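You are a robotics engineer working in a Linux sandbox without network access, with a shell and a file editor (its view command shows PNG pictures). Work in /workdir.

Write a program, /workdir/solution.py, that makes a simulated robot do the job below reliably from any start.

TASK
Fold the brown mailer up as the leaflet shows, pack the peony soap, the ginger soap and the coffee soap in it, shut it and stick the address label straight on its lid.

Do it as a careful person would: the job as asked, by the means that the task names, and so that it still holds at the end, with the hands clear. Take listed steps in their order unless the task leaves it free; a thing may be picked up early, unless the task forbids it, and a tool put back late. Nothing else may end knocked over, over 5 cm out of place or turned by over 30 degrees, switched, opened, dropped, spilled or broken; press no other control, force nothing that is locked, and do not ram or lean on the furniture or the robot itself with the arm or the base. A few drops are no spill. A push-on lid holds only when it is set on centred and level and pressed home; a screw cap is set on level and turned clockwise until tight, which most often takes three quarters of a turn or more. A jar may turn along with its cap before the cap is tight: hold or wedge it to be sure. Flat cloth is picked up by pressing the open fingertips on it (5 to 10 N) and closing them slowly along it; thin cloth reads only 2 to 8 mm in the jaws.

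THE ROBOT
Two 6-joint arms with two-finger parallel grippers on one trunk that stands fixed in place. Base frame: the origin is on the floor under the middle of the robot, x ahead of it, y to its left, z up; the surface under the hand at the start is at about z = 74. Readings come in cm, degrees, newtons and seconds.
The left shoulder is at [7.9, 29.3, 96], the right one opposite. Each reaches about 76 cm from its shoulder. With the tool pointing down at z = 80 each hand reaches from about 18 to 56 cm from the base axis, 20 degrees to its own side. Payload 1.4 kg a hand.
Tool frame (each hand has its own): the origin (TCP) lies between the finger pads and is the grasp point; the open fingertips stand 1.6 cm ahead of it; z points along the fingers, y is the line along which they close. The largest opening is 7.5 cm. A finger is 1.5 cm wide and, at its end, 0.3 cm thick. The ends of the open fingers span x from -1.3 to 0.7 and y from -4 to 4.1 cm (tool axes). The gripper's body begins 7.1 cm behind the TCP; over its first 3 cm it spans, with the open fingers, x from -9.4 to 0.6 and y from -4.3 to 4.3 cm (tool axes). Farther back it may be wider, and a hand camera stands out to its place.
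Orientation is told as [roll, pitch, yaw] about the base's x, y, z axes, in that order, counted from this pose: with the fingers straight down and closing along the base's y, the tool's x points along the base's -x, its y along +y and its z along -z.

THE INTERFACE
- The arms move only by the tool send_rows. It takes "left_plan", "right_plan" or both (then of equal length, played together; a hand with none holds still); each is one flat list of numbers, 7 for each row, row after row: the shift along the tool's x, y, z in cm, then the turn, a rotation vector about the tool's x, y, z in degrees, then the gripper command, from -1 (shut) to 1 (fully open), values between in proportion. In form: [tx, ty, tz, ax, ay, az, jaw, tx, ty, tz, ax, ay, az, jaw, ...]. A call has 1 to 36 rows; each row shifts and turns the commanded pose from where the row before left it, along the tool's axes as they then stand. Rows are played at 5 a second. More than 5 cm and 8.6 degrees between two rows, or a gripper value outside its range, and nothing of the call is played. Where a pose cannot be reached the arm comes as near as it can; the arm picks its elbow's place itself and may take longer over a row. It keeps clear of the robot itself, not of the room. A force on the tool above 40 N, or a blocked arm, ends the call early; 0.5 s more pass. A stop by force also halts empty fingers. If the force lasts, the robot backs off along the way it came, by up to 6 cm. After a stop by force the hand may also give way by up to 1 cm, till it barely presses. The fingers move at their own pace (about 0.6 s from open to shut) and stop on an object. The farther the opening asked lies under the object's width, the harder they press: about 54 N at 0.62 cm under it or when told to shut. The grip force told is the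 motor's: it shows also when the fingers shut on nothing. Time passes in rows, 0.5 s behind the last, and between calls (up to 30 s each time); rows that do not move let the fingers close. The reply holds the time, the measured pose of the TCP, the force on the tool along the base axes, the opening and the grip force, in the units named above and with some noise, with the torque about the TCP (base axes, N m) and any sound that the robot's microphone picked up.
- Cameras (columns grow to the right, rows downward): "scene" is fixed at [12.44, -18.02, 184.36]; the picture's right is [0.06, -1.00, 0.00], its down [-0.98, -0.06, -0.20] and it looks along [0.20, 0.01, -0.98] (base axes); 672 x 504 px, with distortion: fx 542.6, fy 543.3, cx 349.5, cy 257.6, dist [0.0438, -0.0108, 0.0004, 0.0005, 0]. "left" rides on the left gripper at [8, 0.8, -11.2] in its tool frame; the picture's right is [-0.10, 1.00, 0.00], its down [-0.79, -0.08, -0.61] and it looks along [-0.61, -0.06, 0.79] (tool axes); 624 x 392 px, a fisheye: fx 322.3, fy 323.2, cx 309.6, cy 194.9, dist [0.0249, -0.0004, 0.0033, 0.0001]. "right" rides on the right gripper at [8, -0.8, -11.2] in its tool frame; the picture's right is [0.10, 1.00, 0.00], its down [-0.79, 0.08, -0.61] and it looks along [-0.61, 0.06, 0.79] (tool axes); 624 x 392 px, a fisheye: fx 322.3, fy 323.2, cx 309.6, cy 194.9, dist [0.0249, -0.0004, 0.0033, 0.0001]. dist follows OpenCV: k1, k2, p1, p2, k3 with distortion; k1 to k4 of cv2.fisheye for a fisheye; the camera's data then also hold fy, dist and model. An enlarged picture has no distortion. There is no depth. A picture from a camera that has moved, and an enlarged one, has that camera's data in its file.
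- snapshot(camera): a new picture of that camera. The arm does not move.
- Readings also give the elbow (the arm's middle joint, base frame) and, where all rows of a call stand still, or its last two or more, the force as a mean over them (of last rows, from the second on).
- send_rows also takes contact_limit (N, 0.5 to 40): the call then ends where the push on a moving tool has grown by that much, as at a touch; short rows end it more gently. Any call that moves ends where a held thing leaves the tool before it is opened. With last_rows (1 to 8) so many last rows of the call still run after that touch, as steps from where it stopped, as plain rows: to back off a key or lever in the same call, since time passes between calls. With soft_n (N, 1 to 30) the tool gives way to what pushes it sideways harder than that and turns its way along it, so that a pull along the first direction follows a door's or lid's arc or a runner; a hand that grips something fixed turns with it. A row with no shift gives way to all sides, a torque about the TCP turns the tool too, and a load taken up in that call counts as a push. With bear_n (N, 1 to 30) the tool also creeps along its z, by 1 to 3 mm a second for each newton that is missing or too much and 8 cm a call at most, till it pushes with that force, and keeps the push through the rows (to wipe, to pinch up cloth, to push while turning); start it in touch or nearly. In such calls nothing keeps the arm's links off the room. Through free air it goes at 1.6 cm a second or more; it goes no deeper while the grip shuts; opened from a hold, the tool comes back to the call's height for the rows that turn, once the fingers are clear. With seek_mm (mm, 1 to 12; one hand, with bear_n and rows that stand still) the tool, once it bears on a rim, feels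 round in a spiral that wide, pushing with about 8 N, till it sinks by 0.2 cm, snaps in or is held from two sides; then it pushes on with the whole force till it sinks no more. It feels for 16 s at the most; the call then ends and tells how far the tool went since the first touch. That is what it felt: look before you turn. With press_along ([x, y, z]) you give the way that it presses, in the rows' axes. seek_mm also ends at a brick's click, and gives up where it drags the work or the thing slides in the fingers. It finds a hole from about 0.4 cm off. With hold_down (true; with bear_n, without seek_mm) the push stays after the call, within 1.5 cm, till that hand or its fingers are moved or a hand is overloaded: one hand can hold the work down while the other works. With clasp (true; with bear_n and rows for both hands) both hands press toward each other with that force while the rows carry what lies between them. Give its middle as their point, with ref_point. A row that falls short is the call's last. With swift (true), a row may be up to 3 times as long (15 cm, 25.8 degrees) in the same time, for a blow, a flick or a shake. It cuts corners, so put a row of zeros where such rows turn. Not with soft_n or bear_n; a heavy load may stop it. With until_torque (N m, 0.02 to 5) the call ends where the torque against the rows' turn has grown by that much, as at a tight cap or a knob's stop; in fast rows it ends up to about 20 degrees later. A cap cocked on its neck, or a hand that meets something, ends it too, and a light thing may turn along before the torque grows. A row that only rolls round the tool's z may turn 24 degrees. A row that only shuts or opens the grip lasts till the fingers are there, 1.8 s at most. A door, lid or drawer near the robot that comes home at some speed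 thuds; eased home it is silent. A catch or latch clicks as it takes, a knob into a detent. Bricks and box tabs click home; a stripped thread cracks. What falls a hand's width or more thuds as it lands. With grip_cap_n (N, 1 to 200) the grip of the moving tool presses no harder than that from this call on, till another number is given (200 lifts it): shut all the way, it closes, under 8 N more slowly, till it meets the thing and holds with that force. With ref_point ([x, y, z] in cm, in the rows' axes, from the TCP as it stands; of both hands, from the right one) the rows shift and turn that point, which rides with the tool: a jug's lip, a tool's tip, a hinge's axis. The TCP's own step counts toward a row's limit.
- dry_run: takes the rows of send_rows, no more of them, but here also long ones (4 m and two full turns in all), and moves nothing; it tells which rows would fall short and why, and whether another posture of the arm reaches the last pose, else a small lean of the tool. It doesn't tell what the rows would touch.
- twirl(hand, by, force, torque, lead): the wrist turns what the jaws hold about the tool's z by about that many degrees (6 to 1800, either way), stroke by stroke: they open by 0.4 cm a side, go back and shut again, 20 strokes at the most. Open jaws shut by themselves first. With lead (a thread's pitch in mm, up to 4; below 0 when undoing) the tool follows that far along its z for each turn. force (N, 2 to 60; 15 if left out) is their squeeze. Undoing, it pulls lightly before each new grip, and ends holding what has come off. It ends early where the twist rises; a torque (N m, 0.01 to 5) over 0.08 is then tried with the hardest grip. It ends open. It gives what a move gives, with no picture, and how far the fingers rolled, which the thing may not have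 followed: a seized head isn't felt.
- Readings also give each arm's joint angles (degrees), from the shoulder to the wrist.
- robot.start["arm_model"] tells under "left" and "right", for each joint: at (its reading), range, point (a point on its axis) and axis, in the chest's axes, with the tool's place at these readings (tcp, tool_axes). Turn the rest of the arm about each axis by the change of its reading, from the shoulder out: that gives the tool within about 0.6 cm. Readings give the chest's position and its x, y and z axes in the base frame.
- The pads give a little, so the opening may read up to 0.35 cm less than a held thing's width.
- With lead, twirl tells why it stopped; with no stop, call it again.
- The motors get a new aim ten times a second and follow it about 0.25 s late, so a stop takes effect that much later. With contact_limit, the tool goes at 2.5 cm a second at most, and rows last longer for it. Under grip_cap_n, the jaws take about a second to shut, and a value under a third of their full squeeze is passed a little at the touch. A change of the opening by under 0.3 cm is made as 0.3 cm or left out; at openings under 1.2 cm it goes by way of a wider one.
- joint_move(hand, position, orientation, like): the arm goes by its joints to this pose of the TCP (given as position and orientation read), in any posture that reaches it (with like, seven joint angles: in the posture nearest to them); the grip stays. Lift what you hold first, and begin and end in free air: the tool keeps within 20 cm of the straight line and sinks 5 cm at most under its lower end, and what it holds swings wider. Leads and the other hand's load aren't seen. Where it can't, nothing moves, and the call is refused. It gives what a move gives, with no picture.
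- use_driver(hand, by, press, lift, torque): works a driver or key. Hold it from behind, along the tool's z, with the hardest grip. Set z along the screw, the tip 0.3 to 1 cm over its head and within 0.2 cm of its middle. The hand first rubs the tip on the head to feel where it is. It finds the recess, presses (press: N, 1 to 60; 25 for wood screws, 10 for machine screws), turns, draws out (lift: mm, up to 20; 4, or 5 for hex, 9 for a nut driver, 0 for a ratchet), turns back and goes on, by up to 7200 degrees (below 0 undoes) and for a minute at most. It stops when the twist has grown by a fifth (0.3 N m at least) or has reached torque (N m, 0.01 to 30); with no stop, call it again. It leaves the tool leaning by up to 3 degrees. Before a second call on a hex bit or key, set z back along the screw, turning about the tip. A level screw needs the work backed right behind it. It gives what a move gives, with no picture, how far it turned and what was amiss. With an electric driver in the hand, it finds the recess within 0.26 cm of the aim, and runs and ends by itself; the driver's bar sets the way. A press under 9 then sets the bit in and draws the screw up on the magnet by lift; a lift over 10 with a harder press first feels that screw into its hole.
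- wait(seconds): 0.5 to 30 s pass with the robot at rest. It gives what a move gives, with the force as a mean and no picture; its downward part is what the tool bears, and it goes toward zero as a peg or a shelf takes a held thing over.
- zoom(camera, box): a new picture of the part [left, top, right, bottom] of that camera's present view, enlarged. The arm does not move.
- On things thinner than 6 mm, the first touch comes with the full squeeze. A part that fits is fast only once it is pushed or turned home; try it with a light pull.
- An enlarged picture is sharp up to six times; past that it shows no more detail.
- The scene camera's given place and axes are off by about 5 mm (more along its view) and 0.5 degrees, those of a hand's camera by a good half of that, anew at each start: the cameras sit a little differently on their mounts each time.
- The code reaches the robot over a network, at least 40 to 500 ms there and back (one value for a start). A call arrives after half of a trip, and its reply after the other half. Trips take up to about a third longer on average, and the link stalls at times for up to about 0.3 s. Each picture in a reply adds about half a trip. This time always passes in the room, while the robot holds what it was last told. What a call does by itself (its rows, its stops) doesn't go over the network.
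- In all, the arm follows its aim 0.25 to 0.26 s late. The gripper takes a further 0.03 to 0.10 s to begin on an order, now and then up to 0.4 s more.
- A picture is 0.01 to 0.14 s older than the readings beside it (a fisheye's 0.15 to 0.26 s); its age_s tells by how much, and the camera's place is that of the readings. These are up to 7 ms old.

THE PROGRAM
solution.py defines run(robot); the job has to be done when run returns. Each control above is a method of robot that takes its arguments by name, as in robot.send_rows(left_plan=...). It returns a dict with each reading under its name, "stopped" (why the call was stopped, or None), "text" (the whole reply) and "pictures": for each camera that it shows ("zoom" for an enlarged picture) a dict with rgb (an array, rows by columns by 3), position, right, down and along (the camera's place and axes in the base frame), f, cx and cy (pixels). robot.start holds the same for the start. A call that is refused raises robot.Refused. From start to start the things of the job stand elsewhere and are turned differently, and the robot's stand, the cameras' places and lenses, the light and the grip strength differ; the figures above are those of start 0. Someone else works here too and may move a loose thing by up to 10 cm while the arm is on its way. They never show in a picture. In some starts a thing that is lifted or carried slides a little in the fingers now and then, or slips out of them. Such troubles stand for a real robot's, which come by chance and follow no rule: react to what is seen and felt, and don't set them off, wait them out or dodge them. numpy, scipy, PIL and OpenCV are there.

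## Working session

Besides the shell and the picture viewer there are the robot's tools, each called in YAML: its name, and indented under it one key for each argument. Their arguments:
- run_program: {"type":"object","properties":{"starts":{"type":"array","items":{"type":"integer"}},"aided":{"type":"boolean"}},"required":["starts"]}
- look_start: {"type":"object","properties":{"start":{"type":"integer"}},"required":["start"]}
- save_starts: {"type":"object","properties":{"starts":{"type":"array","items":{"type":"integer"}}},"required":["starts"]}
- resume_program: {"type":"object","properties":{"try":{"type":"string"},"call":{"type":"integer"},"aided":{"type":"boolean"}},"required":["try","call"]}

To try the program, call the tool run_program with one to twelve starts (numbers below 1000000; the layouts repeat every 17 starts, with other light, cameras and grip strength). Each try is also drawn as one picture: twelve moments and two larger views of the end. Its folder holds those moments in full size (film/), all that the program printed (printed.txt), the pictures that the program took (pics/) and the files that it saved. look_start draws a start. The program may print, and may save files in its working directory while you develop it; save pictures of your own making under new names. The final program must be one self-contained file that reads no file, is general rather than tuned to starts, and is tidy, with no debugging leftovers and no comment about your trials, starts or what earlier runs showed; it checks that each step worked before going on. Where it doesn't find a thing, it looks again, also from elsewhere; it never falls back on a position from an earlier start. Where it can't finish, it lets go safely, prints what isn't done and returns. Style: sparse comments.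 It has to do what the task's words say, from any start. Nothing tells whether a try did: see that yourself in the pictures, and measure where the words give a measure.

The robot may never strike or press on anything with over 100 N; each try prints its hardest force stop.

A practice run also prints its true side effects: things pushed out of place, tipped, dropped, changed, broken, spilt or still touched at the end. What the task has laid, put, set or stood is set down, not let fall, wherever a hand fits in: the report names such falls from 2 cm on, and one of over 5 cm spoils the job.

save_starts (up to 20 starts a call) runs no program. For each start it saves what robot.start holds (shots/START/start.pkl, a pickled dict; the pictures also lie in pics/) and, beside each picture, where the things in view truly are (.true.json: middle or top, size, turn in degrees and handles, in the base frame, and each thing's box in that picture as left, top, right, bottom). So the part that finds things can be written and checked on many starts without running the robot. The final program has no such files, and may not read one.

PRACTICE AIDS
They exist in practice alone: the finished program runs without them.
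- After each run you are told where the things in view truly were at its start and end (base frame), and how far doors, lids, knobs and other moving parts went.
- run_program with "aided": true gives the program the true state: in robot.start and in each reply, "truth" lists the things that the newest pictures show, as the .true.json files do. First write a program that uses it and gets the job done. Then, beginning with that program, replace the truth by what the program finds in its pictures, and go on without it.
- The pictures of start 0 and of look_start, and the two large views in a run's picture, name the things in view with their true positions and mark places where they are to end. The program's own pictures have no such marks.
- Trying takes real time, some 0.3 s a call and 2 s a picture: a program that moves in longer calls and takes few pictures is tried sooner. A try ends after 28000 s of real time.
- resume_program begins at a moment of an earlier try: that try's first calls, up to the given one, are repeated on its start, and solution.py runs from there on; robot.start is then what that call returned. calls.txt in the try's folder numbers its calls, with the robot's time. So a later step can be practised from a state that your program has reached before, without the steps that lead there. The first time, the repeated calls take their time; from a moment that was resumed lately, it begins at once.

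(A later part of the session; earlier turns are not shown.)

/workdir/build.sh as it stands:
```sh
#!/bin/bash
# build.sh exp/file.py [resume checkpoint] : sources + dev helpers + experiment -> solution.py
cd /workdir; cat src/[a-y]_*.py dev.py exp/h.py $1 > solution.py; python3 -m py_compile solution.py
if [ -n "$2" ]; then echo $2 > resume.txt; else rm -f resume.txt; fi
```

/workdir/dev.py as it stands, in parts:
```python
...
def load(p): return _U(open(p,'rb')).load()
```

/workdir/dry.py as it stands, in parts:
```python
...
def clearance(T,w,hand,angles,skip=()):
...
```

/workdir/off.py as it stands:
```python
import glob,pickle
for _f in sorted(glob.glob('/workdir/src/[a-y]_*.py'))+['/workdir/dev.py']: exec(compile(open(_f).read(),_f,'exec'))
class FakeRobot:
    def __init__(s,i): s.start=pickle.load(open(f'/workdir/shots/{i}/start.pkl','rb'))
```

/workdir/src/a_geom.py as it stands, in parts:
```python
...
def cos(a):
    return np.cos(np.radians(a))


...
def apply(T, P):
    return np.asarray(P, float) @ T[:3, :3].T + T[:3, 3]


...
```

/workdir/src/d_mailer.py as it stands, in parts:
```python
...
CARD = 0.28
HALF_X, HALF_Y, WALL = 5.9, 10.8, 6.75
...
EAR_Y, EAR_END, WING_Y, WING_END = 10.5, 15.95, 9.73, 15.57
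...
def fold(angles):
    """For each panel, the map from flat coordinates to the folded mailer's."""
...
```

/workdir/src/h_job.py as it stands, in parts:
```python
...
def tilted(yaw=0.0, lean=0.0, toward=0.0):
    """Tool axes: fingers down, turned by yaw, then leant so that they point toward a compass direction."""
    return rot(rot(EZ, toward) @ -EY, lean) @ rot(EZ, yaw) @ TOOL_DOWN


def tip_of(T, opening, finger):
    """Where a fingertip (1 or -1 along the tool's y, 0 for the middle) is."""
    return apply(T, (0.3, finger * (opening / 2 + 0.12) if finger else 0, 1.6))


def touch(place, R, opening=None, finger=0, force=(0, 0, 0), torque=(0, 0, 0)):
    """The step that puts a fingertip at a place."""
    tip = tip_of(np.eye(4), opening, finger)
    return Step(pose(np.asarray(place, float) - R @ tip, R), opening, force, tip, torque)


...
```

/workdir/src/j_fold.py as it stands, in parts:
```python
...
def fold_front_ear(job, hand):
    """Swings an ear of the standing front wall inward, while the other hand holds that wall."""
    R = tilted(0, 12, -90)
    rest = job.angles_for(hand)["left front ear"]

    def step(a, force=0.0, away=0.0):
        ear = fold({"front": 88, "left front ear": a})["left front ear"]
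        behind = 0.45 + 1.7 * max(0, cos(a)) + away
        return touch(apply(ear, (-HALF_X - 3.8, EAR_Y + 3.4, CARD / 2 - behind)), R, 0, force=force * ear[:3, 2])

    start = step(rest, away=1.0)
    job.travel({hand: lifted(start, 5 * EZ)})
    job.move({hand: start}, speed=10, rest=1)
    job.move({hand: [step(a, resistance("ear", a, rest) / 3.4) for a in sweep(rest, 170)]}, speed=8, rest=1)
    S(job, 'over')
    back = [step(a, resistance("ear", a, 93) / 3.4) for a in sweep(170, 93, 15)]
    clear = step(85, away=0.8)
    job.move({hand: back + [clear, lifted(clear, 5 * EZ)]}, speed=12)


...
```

```bash
cd /workdir && cat dry.py; sed -n 1,400p src/e_track.py; cat src/b_camera.py
```

```text
# offline dry run: python3 dry.py exp/x.py checkpoint ; checks reach and clearance of every move
import sys
exec(open('/workdir/off.py').read());exec(open('/workdir/exp/h.py').read())
from scipy.spatial import ConvexHull
PTS={}
for n,p in PANELS.items():
    o=np.array(p[3]);g=np.mgrid[o[:,0].min():o[:,0].max()+.01:.5,o[:,1].min():o[:,1].max()+.01:.5].reshape(2,-1).T
    g=g[[cv2.pointPolygonTest(np.float32(o),tuple(x),False)>=0 for x in g]]
    e=np.vstack([np.linspace(a,b,int(norm(b-a)/.25)+2) for a,b in zip(o,np.roll(o,-1,0))])
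    g=np.vstack([g,e]);PTS[n]=np.c_[g,np.full(len(g),CARD/2)]
PN=['tipA','rootA','tipB','rootB','body','wrist','stick','cam']
def clearance(T,w,hand,angles,skip=()):
    F=fold(angles);out={}
    for pn,part in zip(PN,hand_parts(hand,max(w,0))):
        eq=ConvexHull(part).equations
        out['table',pn]=apply(T,part)[:,2].min()
        for n in NAMES:
            if n in skip: continue
            P=apply(inv(T)@F[n],PTS[n]);out[n,pn]=(P@eq[:,:3].T+eq[:,3]).max(1).min()-CARD/2
    return out
def draw(items,angles,path,k=9):
    ims=[];F=fold(angles)
    for V in (np.array([[0,-1,0],[-1,0,0]]),np.array([[0,-1,0],[0,0,-1]]),np.array([[1,0,0],[0,0,-1]])):
        im=np.full((46*k,56*k,3),255,np.uint8);c=vec(28,26 if V[1,0] else 40);px=lambda P:np.int32((P@V.T+c)*k)
        for n in NAMES: cv2.polylines(im,[px(apply(F[n],[(x,y,CARD/2) for x,y in PANELS[n][3]]))],1,(30,90,160))
        for (T,w,h),col in zip(items,[(200,0,0),(0,140,0),(0,0,200),(0,0,0)]*3):
            for p in hand_parts(h,w): cv2.polylines(im,[cv2.convexHull(px(apply(T,p)))],1,col)
        ims.append(im)
    cv2.imwrite(path,np.hstack(ims))
DIRS=unit(np.random.RandomState(0).randn(3000,3))
def hand_gap(P):
    hi=np.array([(p@DIRS.T).max(0) for p in P[0]]);lo=np.array([(p@DIRS.T).min(0) for p in P[1]])
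    return (lo[None]-hi[:,None]).max(2).min()
def dry_play(s,steps,**o):
    J=JOB[0];line=[]
    for h,st in steps.items():
        a=s[h];rows=a.rows(st);m=min(a.margin(x.T) for x in st);worst={}
        for x in st[::max(1,len(st)//8)]+st[-1:]:
            for k,v in clearance(inv(J.place)@x.T,x.opening,h,J.angles).items():
                if v<(1.0 if not k[1].startswith('tip') else -.1) and not (k[0]=='table' and v>.3): worst[k]=min(v,worst.get(k,9))
        a.aim,a.step,a.want,a.way=rows[-1];a.read=a.reading_for(a.step.T,0.);a.q=a.kin.solve(a.read)[0];a.width=max(a.step.opening,0)
        line.append(f"{h[0]} n{len(st)} m{m:.0f}"+('!!' if m<3 else '')+' '+' '.join(f'{short(k[0])}/{k[1]}:{v:.1f}' for k,v in sorted(worst.items(),key=lambda kv:kv[1])[:5]))
    P=[np.vstack([apply(s[h].goal,p) for p in hand_parts(h,s[h].width)]) for h in HANDS]
    d=hand_gap([[apply(s[h].goal,p) for p in hand_parts(h,s[h].width)] for h in HANDS])
    print('   ',' | '.join(line),f'hands {d:.1f}' if d<5 else '');return True
JOB=[None];DRY=True
if __name__=='__main__':
    Arms.play=dry_play;Arms.settle=lambda *a,**k:None;Arms.wait=lambda *a:None;Job.look=lambda *a,**k:[]
    def _m(J,hand,name,guess,lo,hi,*a):
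        J.angles[own(hand,name)]=v={'left inner':36,'front':20,'left back ear':23}.get(name,guess) if guess==0 else guess;return v
    Job.measure=_m
    def begin(r):
        J=Job.__new__(Job);J.__dict__.update(load('/workdir/runs/'+sys.argv[2]));JOB[0]=J
        for a in J.arms.arm.values():
            if a.trim.ndim==1: a.trim=np.zeros((2,6));a.step=Step(a.__dict__.pop('goal'),a.jaw)
        class R:
            truth=[];n=0
            def snapshot(s,**k): pass
        J.robot=R();return J,True
    def ckpt(*a): pass
    def S(J,tag,*a,**k): print(tag)
    exec(open(sys.argv[1]).read());run(None)


class View:
    """A picture prepared for finding card edges; source is the camera that took it."""

    def __init__(self, source, picture, arms):
        self.source = source
        self.camera = Camera(picture)
        self.given = self.camera.T
        self.q = arms[source].kin.solve(self.given @ inv(arms[source].eye))[0] if source in HANDS else None
        smooth = cv2.GaussianBlur(self.camera.rgb.astype(np.float32), (0, 0), 0.8)
        self.warm = (smooth[..., 0] - smooth[..., 2]) / (smooth.sum(axis=2) + 60)
        self.light = np.log(smooth.sum(axis=2) + 40)
        self.hidden = None

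    def mask_robot(self, arms, beyond):
        """Marks where the robot is in the picture, as far as it is nearer than beyond."""
        cam = self.camera
        mask = np.zeros(cam.rgb.shape[:2], np.uint8)
        for hand in HANDS:
            arm = arms[hand]
            T = arm.at if hand != self.source else cam.T @ inv(nudged(arm.eye, arm.error[Arm.MOUNT]))
            parts = [apply(T, part) for part in hand_parts(hand, arm.width)]
            if hand == self.source:
                parts = parts[:5]
            else:
                joints = arm.kin.joints(arm.q)[0]
                cube = box_corners(*[(-3.3, 3.3)] * 3)
                parts += [np.vstack([a + cube, b + cube]) for a, b in zip(joints[1:4], joints[2:5])]
            for part in parts:
                local = apply(inv(cam.T), np.vstack([part, (part[:, None] + part).reshape(-1, 3) / 2]))
                if local[:, 2].min() > -2 and norm(local).min() < beyond:
                    cv2.fillConvexPoly(mask, cv2.convexHull(np.int32(cam.pixels(local))), 1)
        self.hidden = cv2.dilate(mask, np.ones((7, 7), np.uint8))

    def along(self, image, uv, normal, offsets):
        grid = np.float32(uv[:, None] + normal[:, None] * offsets[:, None])
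        return cv2.remap(image, grid[..., 0], grid[..., 1], cv2.INTER_LINEAR, borderMode=cv2.BORDER_REPLICATE)


def find_fingertip(rgb, guess):
    """The pixel of a dark fingertip against a bright ground, or None."""
    u, v = np.int32(guess)
    patch = np.float32(rgb[v - 18:v + 26, u - 20:u + 20].max(axis=2))
    patch = cv2.resize(patch, None, fx=4, fy=4, interpolation=cv2.INTER_CUBIC)
    dark, bright = np.percentile(patch[-24:], 15), np.median(patch[:64])
    if bright < 1.8 * dark + 20:
        return None
    labels = cv2.connectedComponents(np.uint8(patch < (dark + bright) / 2))[1]
    ys, xs = np.nonzero(labels == np.bincount(labels[-16:].ravel(), minlength=2)[1:].argmax() + 1)
    end = ys < ys.min() + 16
    if ys.min() == 0 or np.ptp(xs[end]) > 40:
        return None
    return vec(u - 20, v - 18) + (vec(xs[end].mean(), ys.min()) + 0.5) / 4 - 0.5


def visible_edges(camera, place, angles):
    """The mailer's edges that a camera sees: pixel, normal, slopes of the pixel's offset, and their kind."""
    folded = fold(angles)
    frames = np.array([place @ folded[name] for name in NAMES])
    eye = camera.T[:3, 3]
    R = frames[EDGE_PANEL, :3, :3]
    middle = dot(R, (EDGE_POINT + CARD / 2 * EZ)[:, None]) + frames[EDGE_PANEL, :3, 3]
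    outward, up = dot(R, EDGE_NORMAL[:, None]), R[:, :, 2]
    facing = dot(unit(eye - middle), up)
    P = middle + up * np.sign(facing)[:, None] * CARD / 2
    uv = camera.project(P)
    keep = camera.inside(uv, 5) & (np.abs(facing) > 0.12) & ((P - eye) @ camera.T[:3, 2] > 2)
    index = np.flatnonzero(keep)
    t = hits(frames, eye, P[index] - 0.15 * outward[index])
    t[np.arange(len(index)), EDGE_PANEL[index]] = np.inf
    index = index[t.min(axis=1) > 1]
    P, uv, outward, up = P[index], uv[index], outward[index], up[index]
    tangent = unit(camera.project(P + 0.05 * np.cross(up, outward)) - uv)
    normal = tangent[:, ::-1] * (1, -1)
    normal *= np.sign(dot(normal, camera.project(P + 0.05 * outward) - uv))[:, None]
    push = np.column_stack([dot(camera.project(P + 0.02 * e) - uv, normal) / 0.02 for e in np.eye(3)])
    aside = unit(push)
    against_card = np.isfinite(hits(frames, eye, P + 0.5 * aside).min(axis=1))

    def turning(point, axes):
        return np.radians(np.cross(P - point, push) @ axes.T)

    creases = np.zeros((len(P), len(CREASES)))
    for k, name in enumerate(CREASES):
        F = frames[k + 1]
        creases[:, k] = turning(apply(F, (*PANELS[name][1], CARD / 2)), F[:3, :3] @ PANELS[name][2])
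    creases *= CARRIES[EDGE_PANEL[index]]
    slopes = np.hstack([push, turning(place[:3, 3], np.eye(3)), creases, -push, -turning(eye, np.eye(3))])
    across = EDGE_ACROSS[index]
    bend = dot(frames[across, :3, 2], up)
    useful = (across < 0) | (bend < 0.85)
    return uv[useful], normal[useful], slopes[useful], against_card[useful], index[useful]


def edge_strength(view, uv, normal, against_card, reach):
    """How much each offset along the normal looks like the expected edge."""
    offsets = np.arange(-reach - 1.5, reach + 1.6, 0.5)
    warm, light = (view.along(image, uv, normal, offsets) for image in (view.warm, view.light))
    cooler, darker = warm[:, :-6] - warm[:, 6:], light[:, :-6] - light[:, 6:]
    strength = np.where(against_card[:, None], np.abs(darker) / 0.25, cooler / 0.16)
    strength *= np.clip(warm[:, :-6] / 0.08, 0, 1)
    return offsets[3:-3], strength * (view.along(view.hidden, uv, normal, offsets[3:-3]) == 0)


def support(view, place, angles):
    """How well a picture bears out the edges of a mailer in this place and shape."""
    uv, normal, _, against_card, _ = visible_edges(view.camera, place, angles)
    if not len(uv):
        return 0.0
    offsets, strength = edge_strength(view, uv, normal, against_card, 4)
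    found = np.max(np.clip(strength, 0, 1) * np.exp(-0.5 * (offsets / 3.0) ** 2), axis=1)
    return np.sum((found - 0.3) * (view.along(view.hidden, uv, normal, np.zeros(1))[:, 0] == 0))


class Tracker:
    """Kalman filter over the mailer's place and creases and the errors of the arms and cameras."""

    PLACE, ANGLES, OWN = slice(0, 6), slice(6, 22), 22
    BLOCK = {"left": slice(22, 52), "right": slice(52, 82), "scene": slice(82, 88)}

    def __init__(self, arms):
        self.arms = arms
        self.place = on_table(0, 0, 0)
        self.angles = dict.fromkeys(CREASES, 0.0)
        self.scene_error = np.zeros(6)
        self.cov = np.diag(np.r_[2, 2, 0.01, 0.01, 0.01, 4, [0.1] * 16, Arm.SPREAD, Arm.SPREAD, [0.5] * 3, [0.4] * 3] ** 2)
        self.seen_from = {h: arms[h].q for h in HANDS}
        for hand in HANDS:
            q = arms[hand].kin.solve(pose((38, 12 * SIDE[hand], 82), TOOL_DOWN))[0]
            slopes = np.zeros((3, len(self.cov)))
            slopes[:, self.BLOCK[hand]][:, :24] = arms[hand].model(q, 0.0, True)[1][:3]
            self.measure(slopes, np.zeros(3), 0.45)

    def measure(self, slopes, surprise, sigma):
        gain = self.cov @ slopes.T @ np.linalg.inv(slopes @ self.cov @ slopes.T + sigma ** 2 * np.eye(len(slopes)))
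        self.shift(gain @ surprise)
        self.cov -= gain @ slopes @ self.cov

    def shift(self, d):
        self.place = nudged(self.place, d[self.PLACE])
        self.angles = {name: self.angles[name] + x for name, x in zip(CREASES, d[self.ANGLES])}
        self.scene_error += d[self.BLOCK["scene"]]
        for hand in HANDS:
            self.arms[hand].error += d[self.BLOCK[hand]]

    def forget(self, k, sigma):
        self.cov[k, :] = self.cov[:, k] = 0
        self.cov[k, k] = sigma ** 2

    def expect(self, angles, sigma):
        for name, angle in angles.items():
            self.angles[name] = float(angle)
            self.forget(6 + CREASES.index(name), sigma)

    def may_have_moved(self, far, turn):
        self.cov[[0, 1, 5], [0, 1, 5]] += vec(far, far, turn) ** 2

    def age(self, hand):
        """The part of an arm's error that its model doesn't cover fades as the arm moves on."""
        arm, first = self.arms[hand], self.BLOCK[hand].start
        k = np.arange(first, first + 30)[Arm.PASSING]
        keep = 0.9 * np.exp(-norm(arm.q - self.seen_from[hand]) / 60)
        arm.error[Arm.PASSING] *= keep
        self.cov[k, :] *= keep
        self.cov[:, k] *= keep
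        self.cov[k, k] += (1 - keep ** 2) * Arm.SPREAD[Arm.PASSING] ** 2
        self.seen_from[hand] = arm.q

    def fit_mount(self, hand, views):
        """Places the hand's camera by where the open fingertips appear in its pictures."""
        arm, cam = self.arms[hand], views[0].camera
        columns = np.arange(len(self.cov))[self.BLOCK[hand]][Arm.MOUNT]
        for tip in (vec(0.6, 3.98, 1.6), vec(0.6, -3.98, 1.6)):
            def pixel(change):
                return cam.pixels(apply(inv(nudged(arm.eye, arm.error[Arm.MOUNT] + change)), tip))

            found = [find_fingertip(view.camera.rgb, pixel(0)) for view in views]
            found = [uv for uv in found if uv is not None and norm(uv - pixel(0)) < 17]
            if found:
                slopes = np.zeros((2, len(self.cov)))
                slopes[:, columns] = np.transpose([(pixel(0.01 * e) - pixel(0)) / 0.01 for e in np.eye(6)])
                self.measure(slopes, np.median(found, axis=0) - pixel(0), 0.8)

    def camera_pose(self, view):
        if view.source == "scene":
            return nudged(view.given, self.scene_error), np.eye(6)
        return self.arms[view.source].camera_pose(view.q)

    def fit(self, views, shapes=()):
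        """Brings the estimate in line with the pictures, in that one of several shapes which they bear out best.

        Returns for each panel how many of its edge points were found and how many were expected.
        """
        for hand in {view.source for view in views} & set(HANDS):
            self.age(hand)
        G = [np.eye(self.OWN, len(self.cov))]
        poses = []
        for view in views:
            T, slopes = self.camera_pose(view)
            G.append(np.zeros((6, len(self.cov))))
            G[-1][:, self.BLOCK[view.source]] = slopes
            poses.append(T)
            view.camera.T = T
            view.mask_robot(self.arms, norm(T[:3, 3] - self.place[:3, 3]) + 12)
        G = np.vstack(G)
        if shapes:
            self.expect(shapes[0], 3)
            doubtful = np.any([CARRIES[:, CREASES.index(name)] for name in shapes[0]], axis=0)
            y = self.align(views, poses, G @ self.cov @ G.T + 1e-4 * np.eye(len(G)), doubtful)[0]
            place = nudged(self.place, y[self.PLACE])
            angles = {name: self.angles[name] + x for name, x in zip(CREASES, y[self.ANGLES])}
            self.scores = [sum(support(view, place, {**angles, **shape}) for view in views) for shape in shapes]
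            self.expect(shapes[np.argmax(self.scores)], 3)
        prior = G @ self.cov @ G.T + 1e-4 * np.eye(len(G))
        y, info, found = self.align(views, poses, prior)
        gain = self.cov @ G.T @ np.linalg.inv(prior)
        self.shift(gain @ y)
        targets = [nudged(T, d) for T, d in zip(poses, y[self.OWN:].reshape(-1, 6))]
        left = [twist_between(self.camera_pose(view)[0], T) for view, T in zip(views, targets)]
        self.shift(gain @ np.concatenate([np.zeros(self.OWN), *left]))
        self.cov -= gain @ (prior - np.linalg.inv(info)) @ gain.T
        self.cov = (self.cov + self.cov.T) / 2
        for view in views:
            view.camera.T = self.camera_pose(view)[0]
        return found

    def align(self, views, poses, prior, ignored=np.zeros(len(NAMES), bool)):
        y, stiff = np.zeros(len(prior)), np.linalg.inv(prior)
        for trust in (1, 0.8, 0.6, 0.4, 0.25, 0.12, 0.05, 0, 0):
            place = nudged(self.place, y[self.PLACE])
            angles = {name: self.angles[name] + x for name, x in zip(CREASES, y[self.ANGLES])}
            rows = []
            for k, (view, T) in enumerate(zip(views, poses)):
                own = slice(self.OWN + 6 * k, self.OWN + 6 * k + 6)
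                view.camera.T = nudged(T, y[own])
                uv, normal, slopes, against_card, index = visible_edges(view.camera, place, angles)
                if not len(uv):
                    continue
                J = np.zeros((len(uv), len(y)))
                J[:, :self.OWN], J[:, own] = slopes[:, :self.OWN], slopes[:, self.OWN:]
                spread = np.minimum(trust * np.sqrt(dot(J @ prior, J)), 22) + 1.3
                offsets, strength = edge_strength(view, uv, normal, against_card, np.ceil(2.2 * spread.max()))
                peaks = strength * (strength >= ndimage.maximum_filter1d(strength, 3, axis=1))
                score = np.minimum(peaks, 1.2) * np.exp(-0.35 * (offsets / spread[:, None]) ** 2)
                best = np.argmax(score * (np.abs(offsets) < 2.2 * spread[:, None]), axis=1)
                n = np.arange(len(uv))
                a, b, c = (strength[n, np.clip(best + i, 0, len(offsets) - 1)] for i in (-1, 0, 1))
                d = offsets[best] + 0.25 * np.clip((c - a) / np.maximum(2 * b - a - c, 1e-6), -1, 1)
                weight = np.clip((peaks[n, best] - 0.2) / 0.6, 0, 1) * (np.abs(d) < 2.2 * spread)
                free = (view.along(view.hidden, uv, normal, np.zeros(1))[:, 0] == 0) & ~ignored[EDGE_PANEL[index]]
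                rows.append((J[free], d[free], weight[free], spread[free], index[free]))
                view.last = uv[free], normal[free], d[free], weight[free]
            if not rows:
                return 0 * y, stiff, {}
            J, d, weight, spread, index = (np.concatenate(part) for part in zip(*rows))
            step = np.zeros(len(y))
            for _ in range(6):
                w = weight / (1 + ((d - J @ step) / (0.6 * spread)) ** 2) / (spread + 0.5) ** 2
                info = stiff + J.T @ (J * w[:, None])
                step = np.linalg.solve(info, J.T @ (w * d) - stiff @ y)
            y += step
        good = (weight > 0.2) & (np.abs(d - J @ step) < 1.5)
        panel = EDGE_PANEL[index]
        return y, info, {name: (int(good[panel == k].sum()), int(np.sum(panel == k))) for k, name in enumerate(NAMES)}


class Camera:
    """A picture with its lens model; T is the camera's pose (right, down, along)."""

    def __init__(self, picture):
        self.rgb = picture["rgb"]
        u, _, v = np.linalg.svd(np.array([picture["right"], picture["down"], picture["along"]]).T)
        self.T = pose(picture["position"], u @ v)
        self.f = vec(picture["f"], picture.get("fy", picture["f"]))
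        self.c = vec(picture["cx"], picture["cy"])
        self.fisheye = picture.get("model") == "fisheye"
        self.dist = np.array(picture.get("dist", np.zeros(5)), float)
        self.size = vec(self.rgb.shape[1], self.rgb.shape[0])

    def pixels(self, P):
        """Pixels of points given in the camera's own frame."""
        k = self.dist
        if self.fisheye:
            r = np.maximum(np.hypot(P[..., 0], P[..., 1]), 1e-9)
            t = np.arctan2(r, P[..., 2])
            t2 = t * t
            xy = P[..., :2] * (t * (1 + t2 * (k[0] + t2 * (k[1] + t2 * (k[2] + t2 * k[3])))) / r)[..., None]
        else:
            xy = np.clip(P[..., :2] / np.maximum(P[..., 2:], 1e-3), -1.3, 1.3)
            x, y = xy[..., 0], xy[..., 1]
            r2 = x * x + y * y
            g = 1 + r2 * (k[0] + r2 * (k[1] + r2 * k[4]))
            xy = np.stack([x * g + 2 * k[2] * x * y + k[3] * (r2 + 2 * x * x),
                           y * g + k[2] * (r2 + 2 * y * y) + 2 * k[3] * x * y], -1)
        return xy * self.f + self.c

    def project(self, P):
        return self.pixels(apply(inv(self.T), P))

    def inside(self, uv, border=2):
        return np.all((uv >= border) & (uv <= self.size - 1 - border), -1)

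    def rays(self, uv):
        """Unit rays through pixels, in the camera's own frame."""
        K = np.array([[self.f[0], 0, self.c[0]], [0, self.f[1], self.c[1]], [0, 0, 1]])
        undistort = cv2.fisheye.undistortPoints if self.fisheye else cv2.undistortPoints
        xy = undistort(np.asarray(uv, float).reshape(-1, 1, 2), K, self.dist)[:, 0]
        d = np.column_stack([xy, np.ones(len(xy))])
        return d / np.linalg.norm(d, axis=1, keepdims=True)

    def on_plane(self, uv, z):
        d = self.rays(uv) @ self.T[:3, :3].T
        return self.T[:3, 3] + d * ((z - self.T[2, 3]) / d[:, 2:])

    def sample(self, P, image=None):
        """The picture resampled at a grid of points, and where that grid is in view."""
        uv = self.project(P).astype(np.float32)
        image = self.rgb if image is None else image
        return cv2.remap(image, uv[..., 0], uv[..., 1], cv2.INTER_LINEAR), self.inside(uv)
```

```bash
cd /workdir && python3 - <<'E'
import sys;sys.argv=['x']
src=open('dry.py').read().replace("if __name__=='__main__':","if 0:")
exec(src)
R=tilted(0,12,-90)
for a,away in ((-36,1),(-36,0),(-10,0),(0,0),(40,0),(90,0),(130,0),(170,0)):
    ear=fold({"front":88,"left front ear":a})["left front ear"]
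    behind=.45+1.7*max(0,cos(a))+away
    s=touch(apply(ear,(-HALF_X-3.8,EAR_Y+3.4,CARD/2-behind)),R,0)
    c=clearance(s.T,0,'left',{'front':88,'left front ear':a})
    print(a,away,tip_of(s.T,0,0).round(1),{k:round(v,1) for k,v in c.items() if v<1})
E
```

```text
-36 1 [-10.3  11.6   3.8] {('left front ear', 'tipA'): np.float64(-0.3), ('left front ear', 'rootA'): np.float64(0.3), ('front', 'tipB'): np.float64(0.9), ('left front ear', 'tipB'): np.float64(-0.1), ('front', 'rootB'): np.float64(1.0), ('left front ear', 'rootB'): np.float64(0.4)}
-36 0 [-9.5 12.2  3.8] {('left front ear', 'tipA'): np.float64(-0.4), ('left front ear', 'rootA'): np.float64(0.5), ('left front ear', 'tipB'): np.float64(-0.4), ('left front ear', 'rootB'): np.float64(0.5)}
-10 0 [-8.7 13.5  3.8] {('left front ear', 'tipA'): np.float64(-0.4), ('left front ear', 'rootA'): np.float64(0.6), ('left front ear', 'tipB'): np.float64(-0.4), ('left front ear', 'rootB'): np.float64(0.6)}
0 0 [-8.2 13.9  3.9] {('left front ear', 'tipA'): np.float64(-0.3), ('left front ear', 'rootA'): np.float64(0.8), ('left front ear', 'tipB'): np.float64(-0.4), ('left front ear', 'rootB'): np.float64(0.7)}
40 0 [-5.2 14.2  4. ] {('left front ear', 'tipA'): np.float64(0.2), ('left front ear', 'tipB'): np.float64(-0.1)}
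90 0 [-2.6 11.   4.1] {('left front ear', 'tipA'): np.float64(0.2), ('left front ear', 'rootA'): np.float64(0.8), ('left front ear', 'tipB'): np.float64(0.1), ('left front ear', 'rootB'): np.float64(0.8)}
130 0 [-3.1  8.7  4. ] {('left front ear', 'tipA'): np.float64(0.1), ('left front ear', 'rootA'): np.float64(0.7), ('left front ear', 'tipB'): np.float64(0.0), ('left front ear', 'rootB'): np.float64(0.7)}
170 0 [-5.   7.2  4. ] {('front', 'tipA'): np.float64(0.5), ('left front ear', 'tipA'): np.float64(0.0), ('front', 'rootA'): np.float64(0.6), ('left front ear', 'rootA'): np.float64(0.3), ('front', 'tipB'): np.float64(0.5), ('left front ear', 'tipB'): np.float64(-0.1), ('front', 'rootB'): np.float64(0.6), ('left front ear', 'rootB'): np.float64(0.5)}
```

```bash
cd /workdir && python3 - <<'E'
s=open('src/j_fold.py').read()
s=s.replace("behind = 0.45 + 1.7 * max(0, cos(a)) + away","behind = np.interp(a, (-45, 0, 40, 90), (3.0, 2.4, 1.7, 0.45)) + away")
open('src/j_fold.py','w').write(s)
E
python3 dry.py exp/e20.py 026_start10/ck_placed.pkl 2>&1 | grep -A8 "^frontf" | cut -c1-200; ./build.sh exp/e20.py 026_start10/ck_placed.pkl
```

```text
frontf
    r n12 m42  
    r n4 m54  
    r n1 m54 F/tipA:-0.1 F/tipB:-0.1 F/rootA:0.3 F/rootB:0.3 
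    r n2 m54 F/tipA:-0.1 F/tipB:-0.1 F/rootA:0.3 F/rootB:0.3 
    l n8 m37  
    l n4 m50 lfe/rootA:0.3 lfe/rootB:0.5 
    l n23 m46 lfe/tipB:-0.4 lfe/tipA:-0.4 lfe/rootA:0.3 lfe/rootB:0.4 F/rootB:0.6 hands 4.6
over
```

resume_program:
  try: "026_start10"
  call: 40
  aided: true

```text
start 10: the program ran to its end; ended at 383 s after 177 calls; force stops 1, the hardest at 40 N; side effects: parcel right back ear is still touched; parcel left side is still touched; parcel left inner is still touched; parcel lid is still touched; picture: runs/038_start10/film.png
truly, at the start (base frame, cm): brown mailer middle [37.3, -3.3, 74.1], turned -107.0 degrees; peony soap middle [35.1, 31.4, 75.0], turned -165.0 degrees; brown mailer inside top [37.7, -3.4, 74.3], turned -107.0 degrees; ginger soap middle [59.8, 26.1, 75.0], turned -124.0 degrees; coffee soap middle [49.0, 29.2, 75.0], turned -1.0 degrees; address label middle [38.6, -40.0, 81.6], turned -86.0 degrees; brown mailer right outer wall middle [33.2, -16.9, 74.1], turned to -0.0 degrees (shut 90.0, open 0.0); brown mailer front wall middle [28.4, -0.6, 74.1], turned to 0.0 degrees (shut 90.0, open 0.0); brown mailer right front ear middle [24.7, -13.2, 74.1], turned to -0.0 degrees (shut 90.0, open 0.0); brown mailer right wall top middle [32.1, -20.5, 74.1], turned to 0.0 degrees (shut 90.0, open 0.0); brown mailer back wall middle [46.2, -6.0, 74.1], turned to -0.0 degrees (shut 90.0, open 0.0); brown mailer right back ear middle [42.3, -18.5, 74.1], turned to 0.0 degrees (shut 90.0, open 0.0); brown mailer right inner wall middle [31.0, -24.0, 74.1], turned to 0.0 degrees (shut 90.0, open 0.0); brown mailer left front ear middle [32.3, 11.9, 74.1], turned to -0.0 degrees (shut 90.0, open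 0.0); brown mailer left outer wall middle [41.4, 10.3, 74.1], turned to -0.0 degrees (shut 90.0, open 0.0); brown mailer right lid wing middle [51.4, -20.3, 74.1], turned to 0.0 degrees (shut 90.0, open 0.0)
truly, at the end (base frame, cm): brown mailer middle [39.8, -0.9, 74.4], turned -96.0 degrees; peony soap middle [35.1, 31.4, 75.0], turned -165.0 degrees; brown mailer inside top [40.2, -0.9, 74.5], turned -96.0 degrees; ginger soap middle [59.8, 26.1, 75.0], turned -124.0 degrees; coffee soap middle [49.0, 29.2, 75.0], turned -1.0 degrees; address label middle [38.6, -40.0, 81.6], turned -86.0 degrees; brown mailer left inner wall middle [40.7, 8.3, 78.7], turned to 115.2 degrees (shut 90.0, open 0.0); brown mailer left outer wall middle [40.8, 9.9, 78.0], turned to 89.3 degrees (shut 90.0, open 0.0); brown mailer left front ear middle [37.2, 9.9, 78.0], turned to 89.4 degrees (shut 90.0, open 0.0); brown mailer right back ear middle [42.1, -11.8, 77.6], turned to 88.3 degrees (shut 90.0, open 0.0); brown mailer left wall top middle [40.8, 9.6, 81.6], turned to 45.1 degrees (shut 90.0, open 0.0); brown mailer left back ear middle [44.2, 9.2, 78.0], turned to 89.5 degrees (shut 90.0, open 0.0); brown mailer right front ear middle [35.0, -10.9, 77.7], turned to 91.9 degrees (shut 90.0, open 0.0); brown mailer right outer wall middle [38.3, -15.1, 74.2], turned to 1.0 degrees (shut 90.0, open 0.0); brown mailer right lid wing middle [45.3, -13.9, 86.8], turned to -1.5 degrees (shut 90.0, open 0.0); brown mailer right wall top middle [38.0, -18.8, 74.2], turned to -0.5 degrees (shut 90.0, open 0.0)
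truly, parts that move: brown mailer right outer wall turns from 90 (shut) to 0 (open) degrees: -0 at the start, -0.1 to 1.1 on the way, 1 at the end; brown mailer front wall turns from 90 (shut) to 0 (open) degrees: 0 at the start, -0.5 to 160.9 on the way, 83.1 at the end; brown mailer right front ear turns from 90 (shut) to 0 (open) degrees: -0 at the start, -75.4 to 172 on the way, 91.9 at the end; brown mailer right wall top turns from 90 (shut) to 0 (open) degrees: 0 at the start, -0.5 to 2.8 on the way, -0.5 at the end; brown mailer back wall turns from 90 (shut) to 0 (open) degrees: -0 at the start, -0.1 to 87.5 on the way, 87.5 at the end; brown mailer right back ear turns from 90 (shut) to 0 (open) degrees: 0 at the start, 0 to 172 on the way, 88.3 at the end; brown mailer right inner wall turns from 90 (shut) to 0 (open) degrees: 0 at the start, 0 to 70.7 on the way, 32.8 at the end; brown mailer left front ear turns from 90 (shut) to 0 (open) degrees: -0 at the start, -75.4 to 172 on the way, 89.4 at the end
 M[ 0.1 -0.1] 0 F84 lbe172 
  look171  [215 244] [38.88 -0.92] -3.7 lbe94/91
earf M[ 0.1 -0.2] 1 lbe91 
over r[8.2 6.7 0.6] e[-0.5 -0.1 -0.6][-0. 1. -0.] x[ 1. -1. -4.] w5.0 M[ 0.1 -0.2] 1 rbe172 
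  look183  [255 298] [38.79 -0.9 ] -3.4 
earf M[ 0.2 -0.2] 0 rbe90 
== ears call 183
raised r[ 6.9 10.5 4. ] e[-0.2 -0. -0.6][-0. 0. 0.] x[-0. 1. -9.] w0.2 g60 M[ 0.2 -0.2] -1 B29 
over l[ 7.5 10.1 4.5] e[ 0. -0.4 -0.2][ 1. -2. -0.] x[ 2. 0. -15.] w0.2 g60 M[ 0.2 -0.2] -1 rbe86 
raised l[ 4.8 10.3 4.3] e[-0.2 -0.2 -0.5][ 1. -2. -0.] x[ -1. 1. -12.] w0.2 g60 M[ 0.2 -0.2] -1 B58 
over r[ 5.2 10.5 4.6] e[-0.1 -0. -0.3][-0. 0. -1.] x[ 3. 1. -18.] w0.2 g60 M[ 0.3 -0.2] -1 rbe89 
raised r[ 2.5 10.3 3.6] e[-0.5 -0.2 -0.4][ 0. 1. -0.] x[ 1. 1. -13.] w0.2 g60 M[ 0.3 -0.2] -1 B87 
  look200  [219 291] [39.01 -1.14] -3.8 
alone r[ 2.3 10. 3.6] e[-0.5 -0.2 -0.4][ 0. 1. -0.] x[ 1. 1. -13.] w0.2 g60 M[0.1 0. ] -0  
== back call 200
under l[ 0.4 20.3 1.9] e[0.1 0.4 0.2][ 1. -2. -0.] x[-0. -1. 0.] w0.0 g41 M[ 0.2 -0. ] -0 li46 lo3 lt4 
arc l[-0. 17.9 6.1] e[-0.3 -0. 0.5][ 0. -2. -1.] x[-0. -1. 1.] w0.4 M[ 0. -0.2] 1 li49 lo28 lt6 
arc l[-0.3 12.6 9.4] e[-0.6 -0.6 1. ][-1. -2. -2.] x[ 1. -3. -1.] w4.3 M[ 0. -0.2] 1 li55 lo60 
arc l[-0.2 8.1 9.1] e[-0.5 -0.7 0.9][-1. -2. -2.] x[-0. -2. -2.] w4.3 M[ 0. -0.2] -0 lo88 
roll l[-0.1 7. 8. ] e[-0.4 0. 0. ][ 1. -2. -1.] x[-2. -1. -1.] w4.8 M[ 0. -0.2] -0 li70 lo90 lt13 
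roll l[-0.4 6.3 5.2] e[-0.7 0.1 -0.9][ 1. -1. -2.] x[-3. 1. 1.] w4.8 M[ 0. -0.2] -0 li108 
roll l[-1.2 6.8 2.4] e[-1.5 0.1 -1.8][ 1. 2. -2.] x[-3. 0. 1.] w4.1 M[ 0. -0.2] 1 lfe90 li136 lt9 
  !! 211 |stopped in row 3 (left hand): the held thing left the tool; the commanded pose is now the measured one
roll l[-1.5 8.3 0.2] e[0. 0. 0.][0. 0. 0.] x[ 0. -0. -1.] w2.6 M[-0.1 -0.2] 1 li128 lt36 |stopped in row 3 (left hand): the held thing left the tool; the commanded pose is now the measured one
  !! 212 |stopped in row 4 (left hand): the held thing left the tool; the commanded pose is now the measured one
roll l[-1.3 9.8 0.2] e[0. 0. 0.][0. 0. 0.] x[ 0. -0. -1.] w1.1 M[ 0. -0.3] 1 li122 lt58 |stopped in row 4 (left hand): the held thing left the tool; the commanded pose is now the measured one
squeezed l[-1.2 9.9 0.2] e[ 0.1 -0. 0. ][-0. -0. 0.] x[ 0. 0. -0.] w0.8 g60 M[ 0. -0.3] 1  
== squeezed call 213
down l[-1.8 10.2 -0. ] e[-2.1 0.3 -1.9][ 0. 4. -0.] x[ -2. 1. -15.] w0.8 g60 M[ 0. -0.3] 1  
open M[0.8 0.3] -2 tilt1 z74.4 li115 lt45 rw-2 
open M[0.8 0.3] -2 tilt1 z74.4
```

```bash
cd /workdir && sed -n 17,34p runs/038_start10/printed.txt | cut -c1-220; python3 - <<'E'
exec(open('/workdir/off.py').read())
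t=load('runs/038_start10/look_200.pkl')['truth']
for x in t:
    if 'inner' in x['name'] or 'top' in x['name'] or x['name']=='brown mailer' or 'mailer' not in x['name']: print({k:v for k,v in x.items() if k not in('box',)})
print([x['name'] for x in t])
E
ls runs/038_start10/pics | tail -4; ls pics start0/pics
```

```text
  look91  [100 112] [38.73 -1.06] -0.4 lbe21/24
rolled l[ 0.5 18.5 0.7] e[0.5 0.1 0.3][ 0. -1. -1.] x[ -1. -0. -12.] w5.9 g9 M[0.2 0.4] 0 lbe24 li54 lt2 
again l[ 0.5 18.8 1.2] e[0.5 0.1 0.5][ 1. -2. -1.] x[ -1. 1. -13.] w5.2 g8 M[0.2 0.7] -1 li70 lt0 
  look100  [115 139] [38.7  -0.55] -1.2 
  look103  [113 123] [38.93 -0.51] -0.9 
rolled r[ 8.2 10.6 0.4] e[-0.4 -0. -0.1][-1. 2. -0.] x[ 0. -0. -10.] w4.8 g12 M[-0.2 -0.6] 1 li32 rbe56 
  look110  [120 131] [38.64 -1.06] -0.2 
  look112  [102 117] [38.59 -1.11] -0.3 
rolled r[-0.4 18.5 0.6] e[-0.4 0. 0.1][-1. 1. 1.] x[ 1. -1. -10.] w5.6 g12 M[ 0. -0.5] 0 rbe23 ri52 rt3 
again r[-0.5 18.5 1.1] e[-0.5 -0.2 0.3][0. 1. 0.] x[ 1. 1. -13.] w5.0 g8 M[-0.1 -0.7] 0 ri71 
  look119  [152 173] [38.36 -1.41] 0.4 
== pried call 120
over l[-0.2 7. 2.9] e[1.1 0.5 1. ][ 1. -4. 1.] x[ 3. -2. -15.] w5.0 M[1. 0.2] -4 F146 lfe-23 rfe-23 
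more l[0.4 7. 1.7] e[ 1.7 0.5 -0.2][ 2. -5. 1.] x[ 2. 2. -15.] w5.0 M[1. 0.2] -4 F161 lfe-75 rfe-75 
  look136  [448 588] [39.47 -1.02] -4.2 
frontf M[-0.1 -0.2] 0 lfe-36 rfe-36 ri33 
over l[-5.9 7.6 4. ] e[-0.9 0.4 0. ][ 2. 0. -0.] x[-3. -0. 5.] w0.0 g43 r[-6.5 5.4 4.3] e[-0.4 -0.1 -0.2][-0. 1. -2.] x[ 0. 1. -8.] w0.3 g60 M[-0.4 -0. ] 1 F88 lfe172 
  look147  [210 279] [39.03 -0.78] -2.9 lfe95/93
{'name': 'brown mailer', 'centre': [39.1, -1.1, 74.2], 'size': [21.6, 11.8, 0.3], 'yaw': -94.0, 'tilt': 0, 'foot_top_z': [74.0, 74.4]}
{'name': 'peony soap', 'centre': [35.1, 31.4, 75.0], 'size': [7.6, 4.6, 2.0], 'yaw': -165.0, 'tilt': 0, 'foot_top_z': [74.0, 76.0]}
{'name': 'ginger soap', 'centre': [59.8, 26.1, 75.0], 'size': [7.6, 4.6, 2.0], 'yaw': -124.0, 'tilt': 0, 'foot_top_z': [74.0, 76.0]}
{'name': 'coffee soap', 'centre': [49.0, 29.2, 75.0], 'size': [7.6, 4.6, 2.0], 'yaw': -1.0, 'tilt': 0, 'foot_top_z': [74.0, 76.0]}
{'name': 'address label', 'centre': [38.6, -40.0, 81.6], 'size': [9.0, 6.0, 0.0], 'yaw': -86.0, 'tilt': 0, 'foot_top_z': [81.5, 81.6]}
{'name': 'brown mailer right wall top', 'centre': [37.9, -19.1, 74.2], 'moves': 'turns', 'axis': [-1.0, 0.07, 0.0], 'pivot': [37.9, -18.7, 74.2], 'now': -0.5, 'shut_open': [90.0, 0.0]}
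{'name': 'brown mailer right inner wall', 'centre': [37.7, -22.2, 76.0], 'handles': [[37.6, -24.4, 77.4]], 'moves': 'turns', 'axis': [-1.0, 0.07, 0.0], 'pivot': [37.9, -19.4, 74.2], 'now': 32.8, 'shut_open': [90.0, 0.0]}
{'name': 'brown mailer left inner wall', 'centre': [40.5, 20.0, 76.0], 'handles': [[40.6, 22.2, 77.4]], 'moves': 'turns', 'axis': [1.0, -0.07, 0.0], 'pivot': [40.3, 17.1, 74.2], 'now': 32.1, 'shut_open': [90.0, 0.0]}
['brown mailer', 'peony soap', 'brown mailer inside', 'ginger soap', 'coffee soap', 'address label', 'brown mailer right back ear', 'brown mailer right front ear', 'brown mailer right outer wall', 'brown mailer right lid wing', 'brown mailer right wall top', 'brown mailer right inner wall', 'brown mailer back wall', 'brown mailer left lid wing', 'brown mailer left inner wall', 'brown mailer left front ear']
222_right.json
222_right.png
241_left.json
241_left.png
pics:
a.png
b.png
blank.png
blank_raw.png
grip.png
leaf.png
leaf2.png
m.png
m0.png
m1.png
m2.png
maps.png

start0/pics:
000_left.json
000_left.png
000_right.json
000_right.png
000_scene.json
000_scene.png
```

View /workdir/runs/038_start10/film.png

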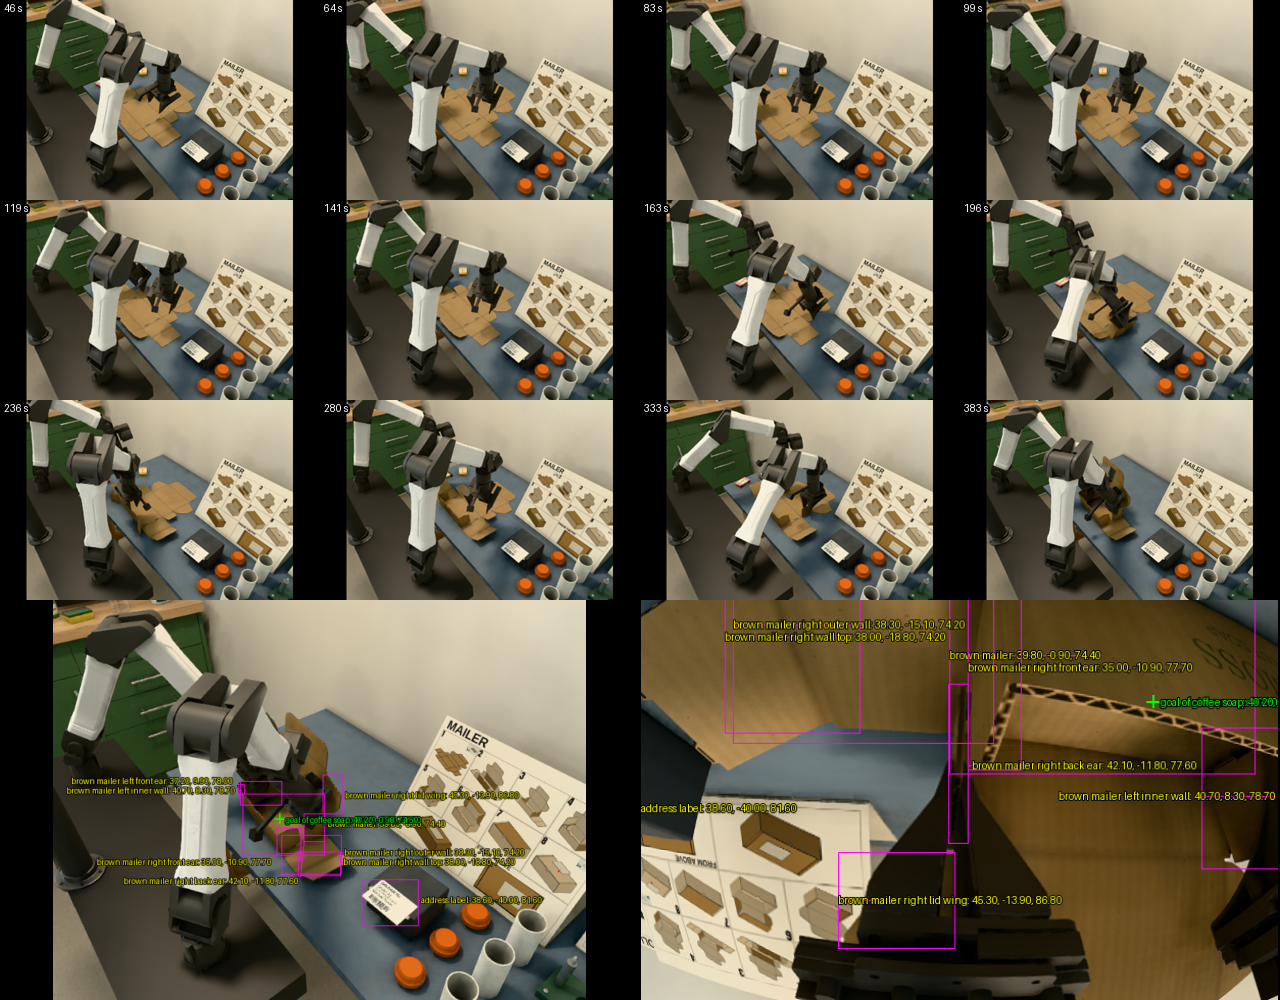

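```bash
cd /workdir && grep -n '!!' runs/038_start10/printed.txt | cut -c1-200; sed -n 1,16p runs/038_start10/printed.txt | cut -c1-200; python3 -c "
from PIL import Image
for n in ('leaf','leaf2','blank'): print(n,Image.open(f'pics/{n}.png').size)"
```

```text
2:  !! 47 |stopped in row 11 (left hand): the force on the tool passed its limit at 40 N (the readings are from after the stop); the commanded pose is now the measured one
61:  !! 211 |stopped in row 3 (left hand): the held thing left the tool; the commanded pose is now the measured one
63:  !! 212 |stopped in row 4 (left hand): the held thing left the tool; the commanded pose is now the measured one
  look43  [132 135] [39.06 -1.53] -0.7 
  !! 47 |stopped in row 11 (left hand): the force on the tool passed its limit at 40 N (the readings are from after the stop); the commanded pose is now the measured one
rolled l[-6.7 6. 0.3] e[0. 0. 0.][0. 0. 0.] x[-0. -0. -0.] w5.9 M[-0.1 -0.3] -0  |stopped in row 11 (left hand): the force on the tool passed its limit at 40 N (the readings are from after the stop); 
  look49  [132 140] [38.92 -1.39] -0.9 
  look51  [138 141] [38.96 -1.45] -0.9 
rolled l[-6.2 6.2 0.4] e[ 0.2 0.2 -0.3][ 2. -1. 0.] x[ 1. 0. -7.] w5.2 M[ 0.2 -0.3] -0  
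  look59  [137 142] [38.95 -1.59] -1.1 
  look61  [136 140] [38.97 -1.59] -1.0 
rolled l[-6.3 6.1 0.4] e[ 0. 0.1 -0.3][ 1. -1. 1.] x[ 1. 0. -7.] w5.2 M[ 0.2 -0.2] 0  
  look69  [135 141] [39.02 -1.51] -1.3 
  look71  [134 139] [39.03 -1.51] -1.2 
rolled l[-5.8 6.3 0.5] e[0.2 0.3 0.2][ 2. -2. -0.] x[ 1. -0. -8.] w6.2 g13 M[ 0.3 -0.2] 0 F47 
  look79  [135 142] [38.85 -1.56] -1.1 
  look81  [111 122] [38.99 -1.59] -1.3 
rolled l[ 8.9 10.3 0.6] e[ 0.3 -0.2 0.3][ 0. -1. -1.] x[ -2. 1. -12.] w5.0 g10 M[0.1 0.3] 0 lbe56 
  look89  [ 94 112] [38.85 -1.24] -0.2 lbe20/24
leaf (2016, 1518)
leaf2 (2016, 506)
blank (1620, 1440)
```

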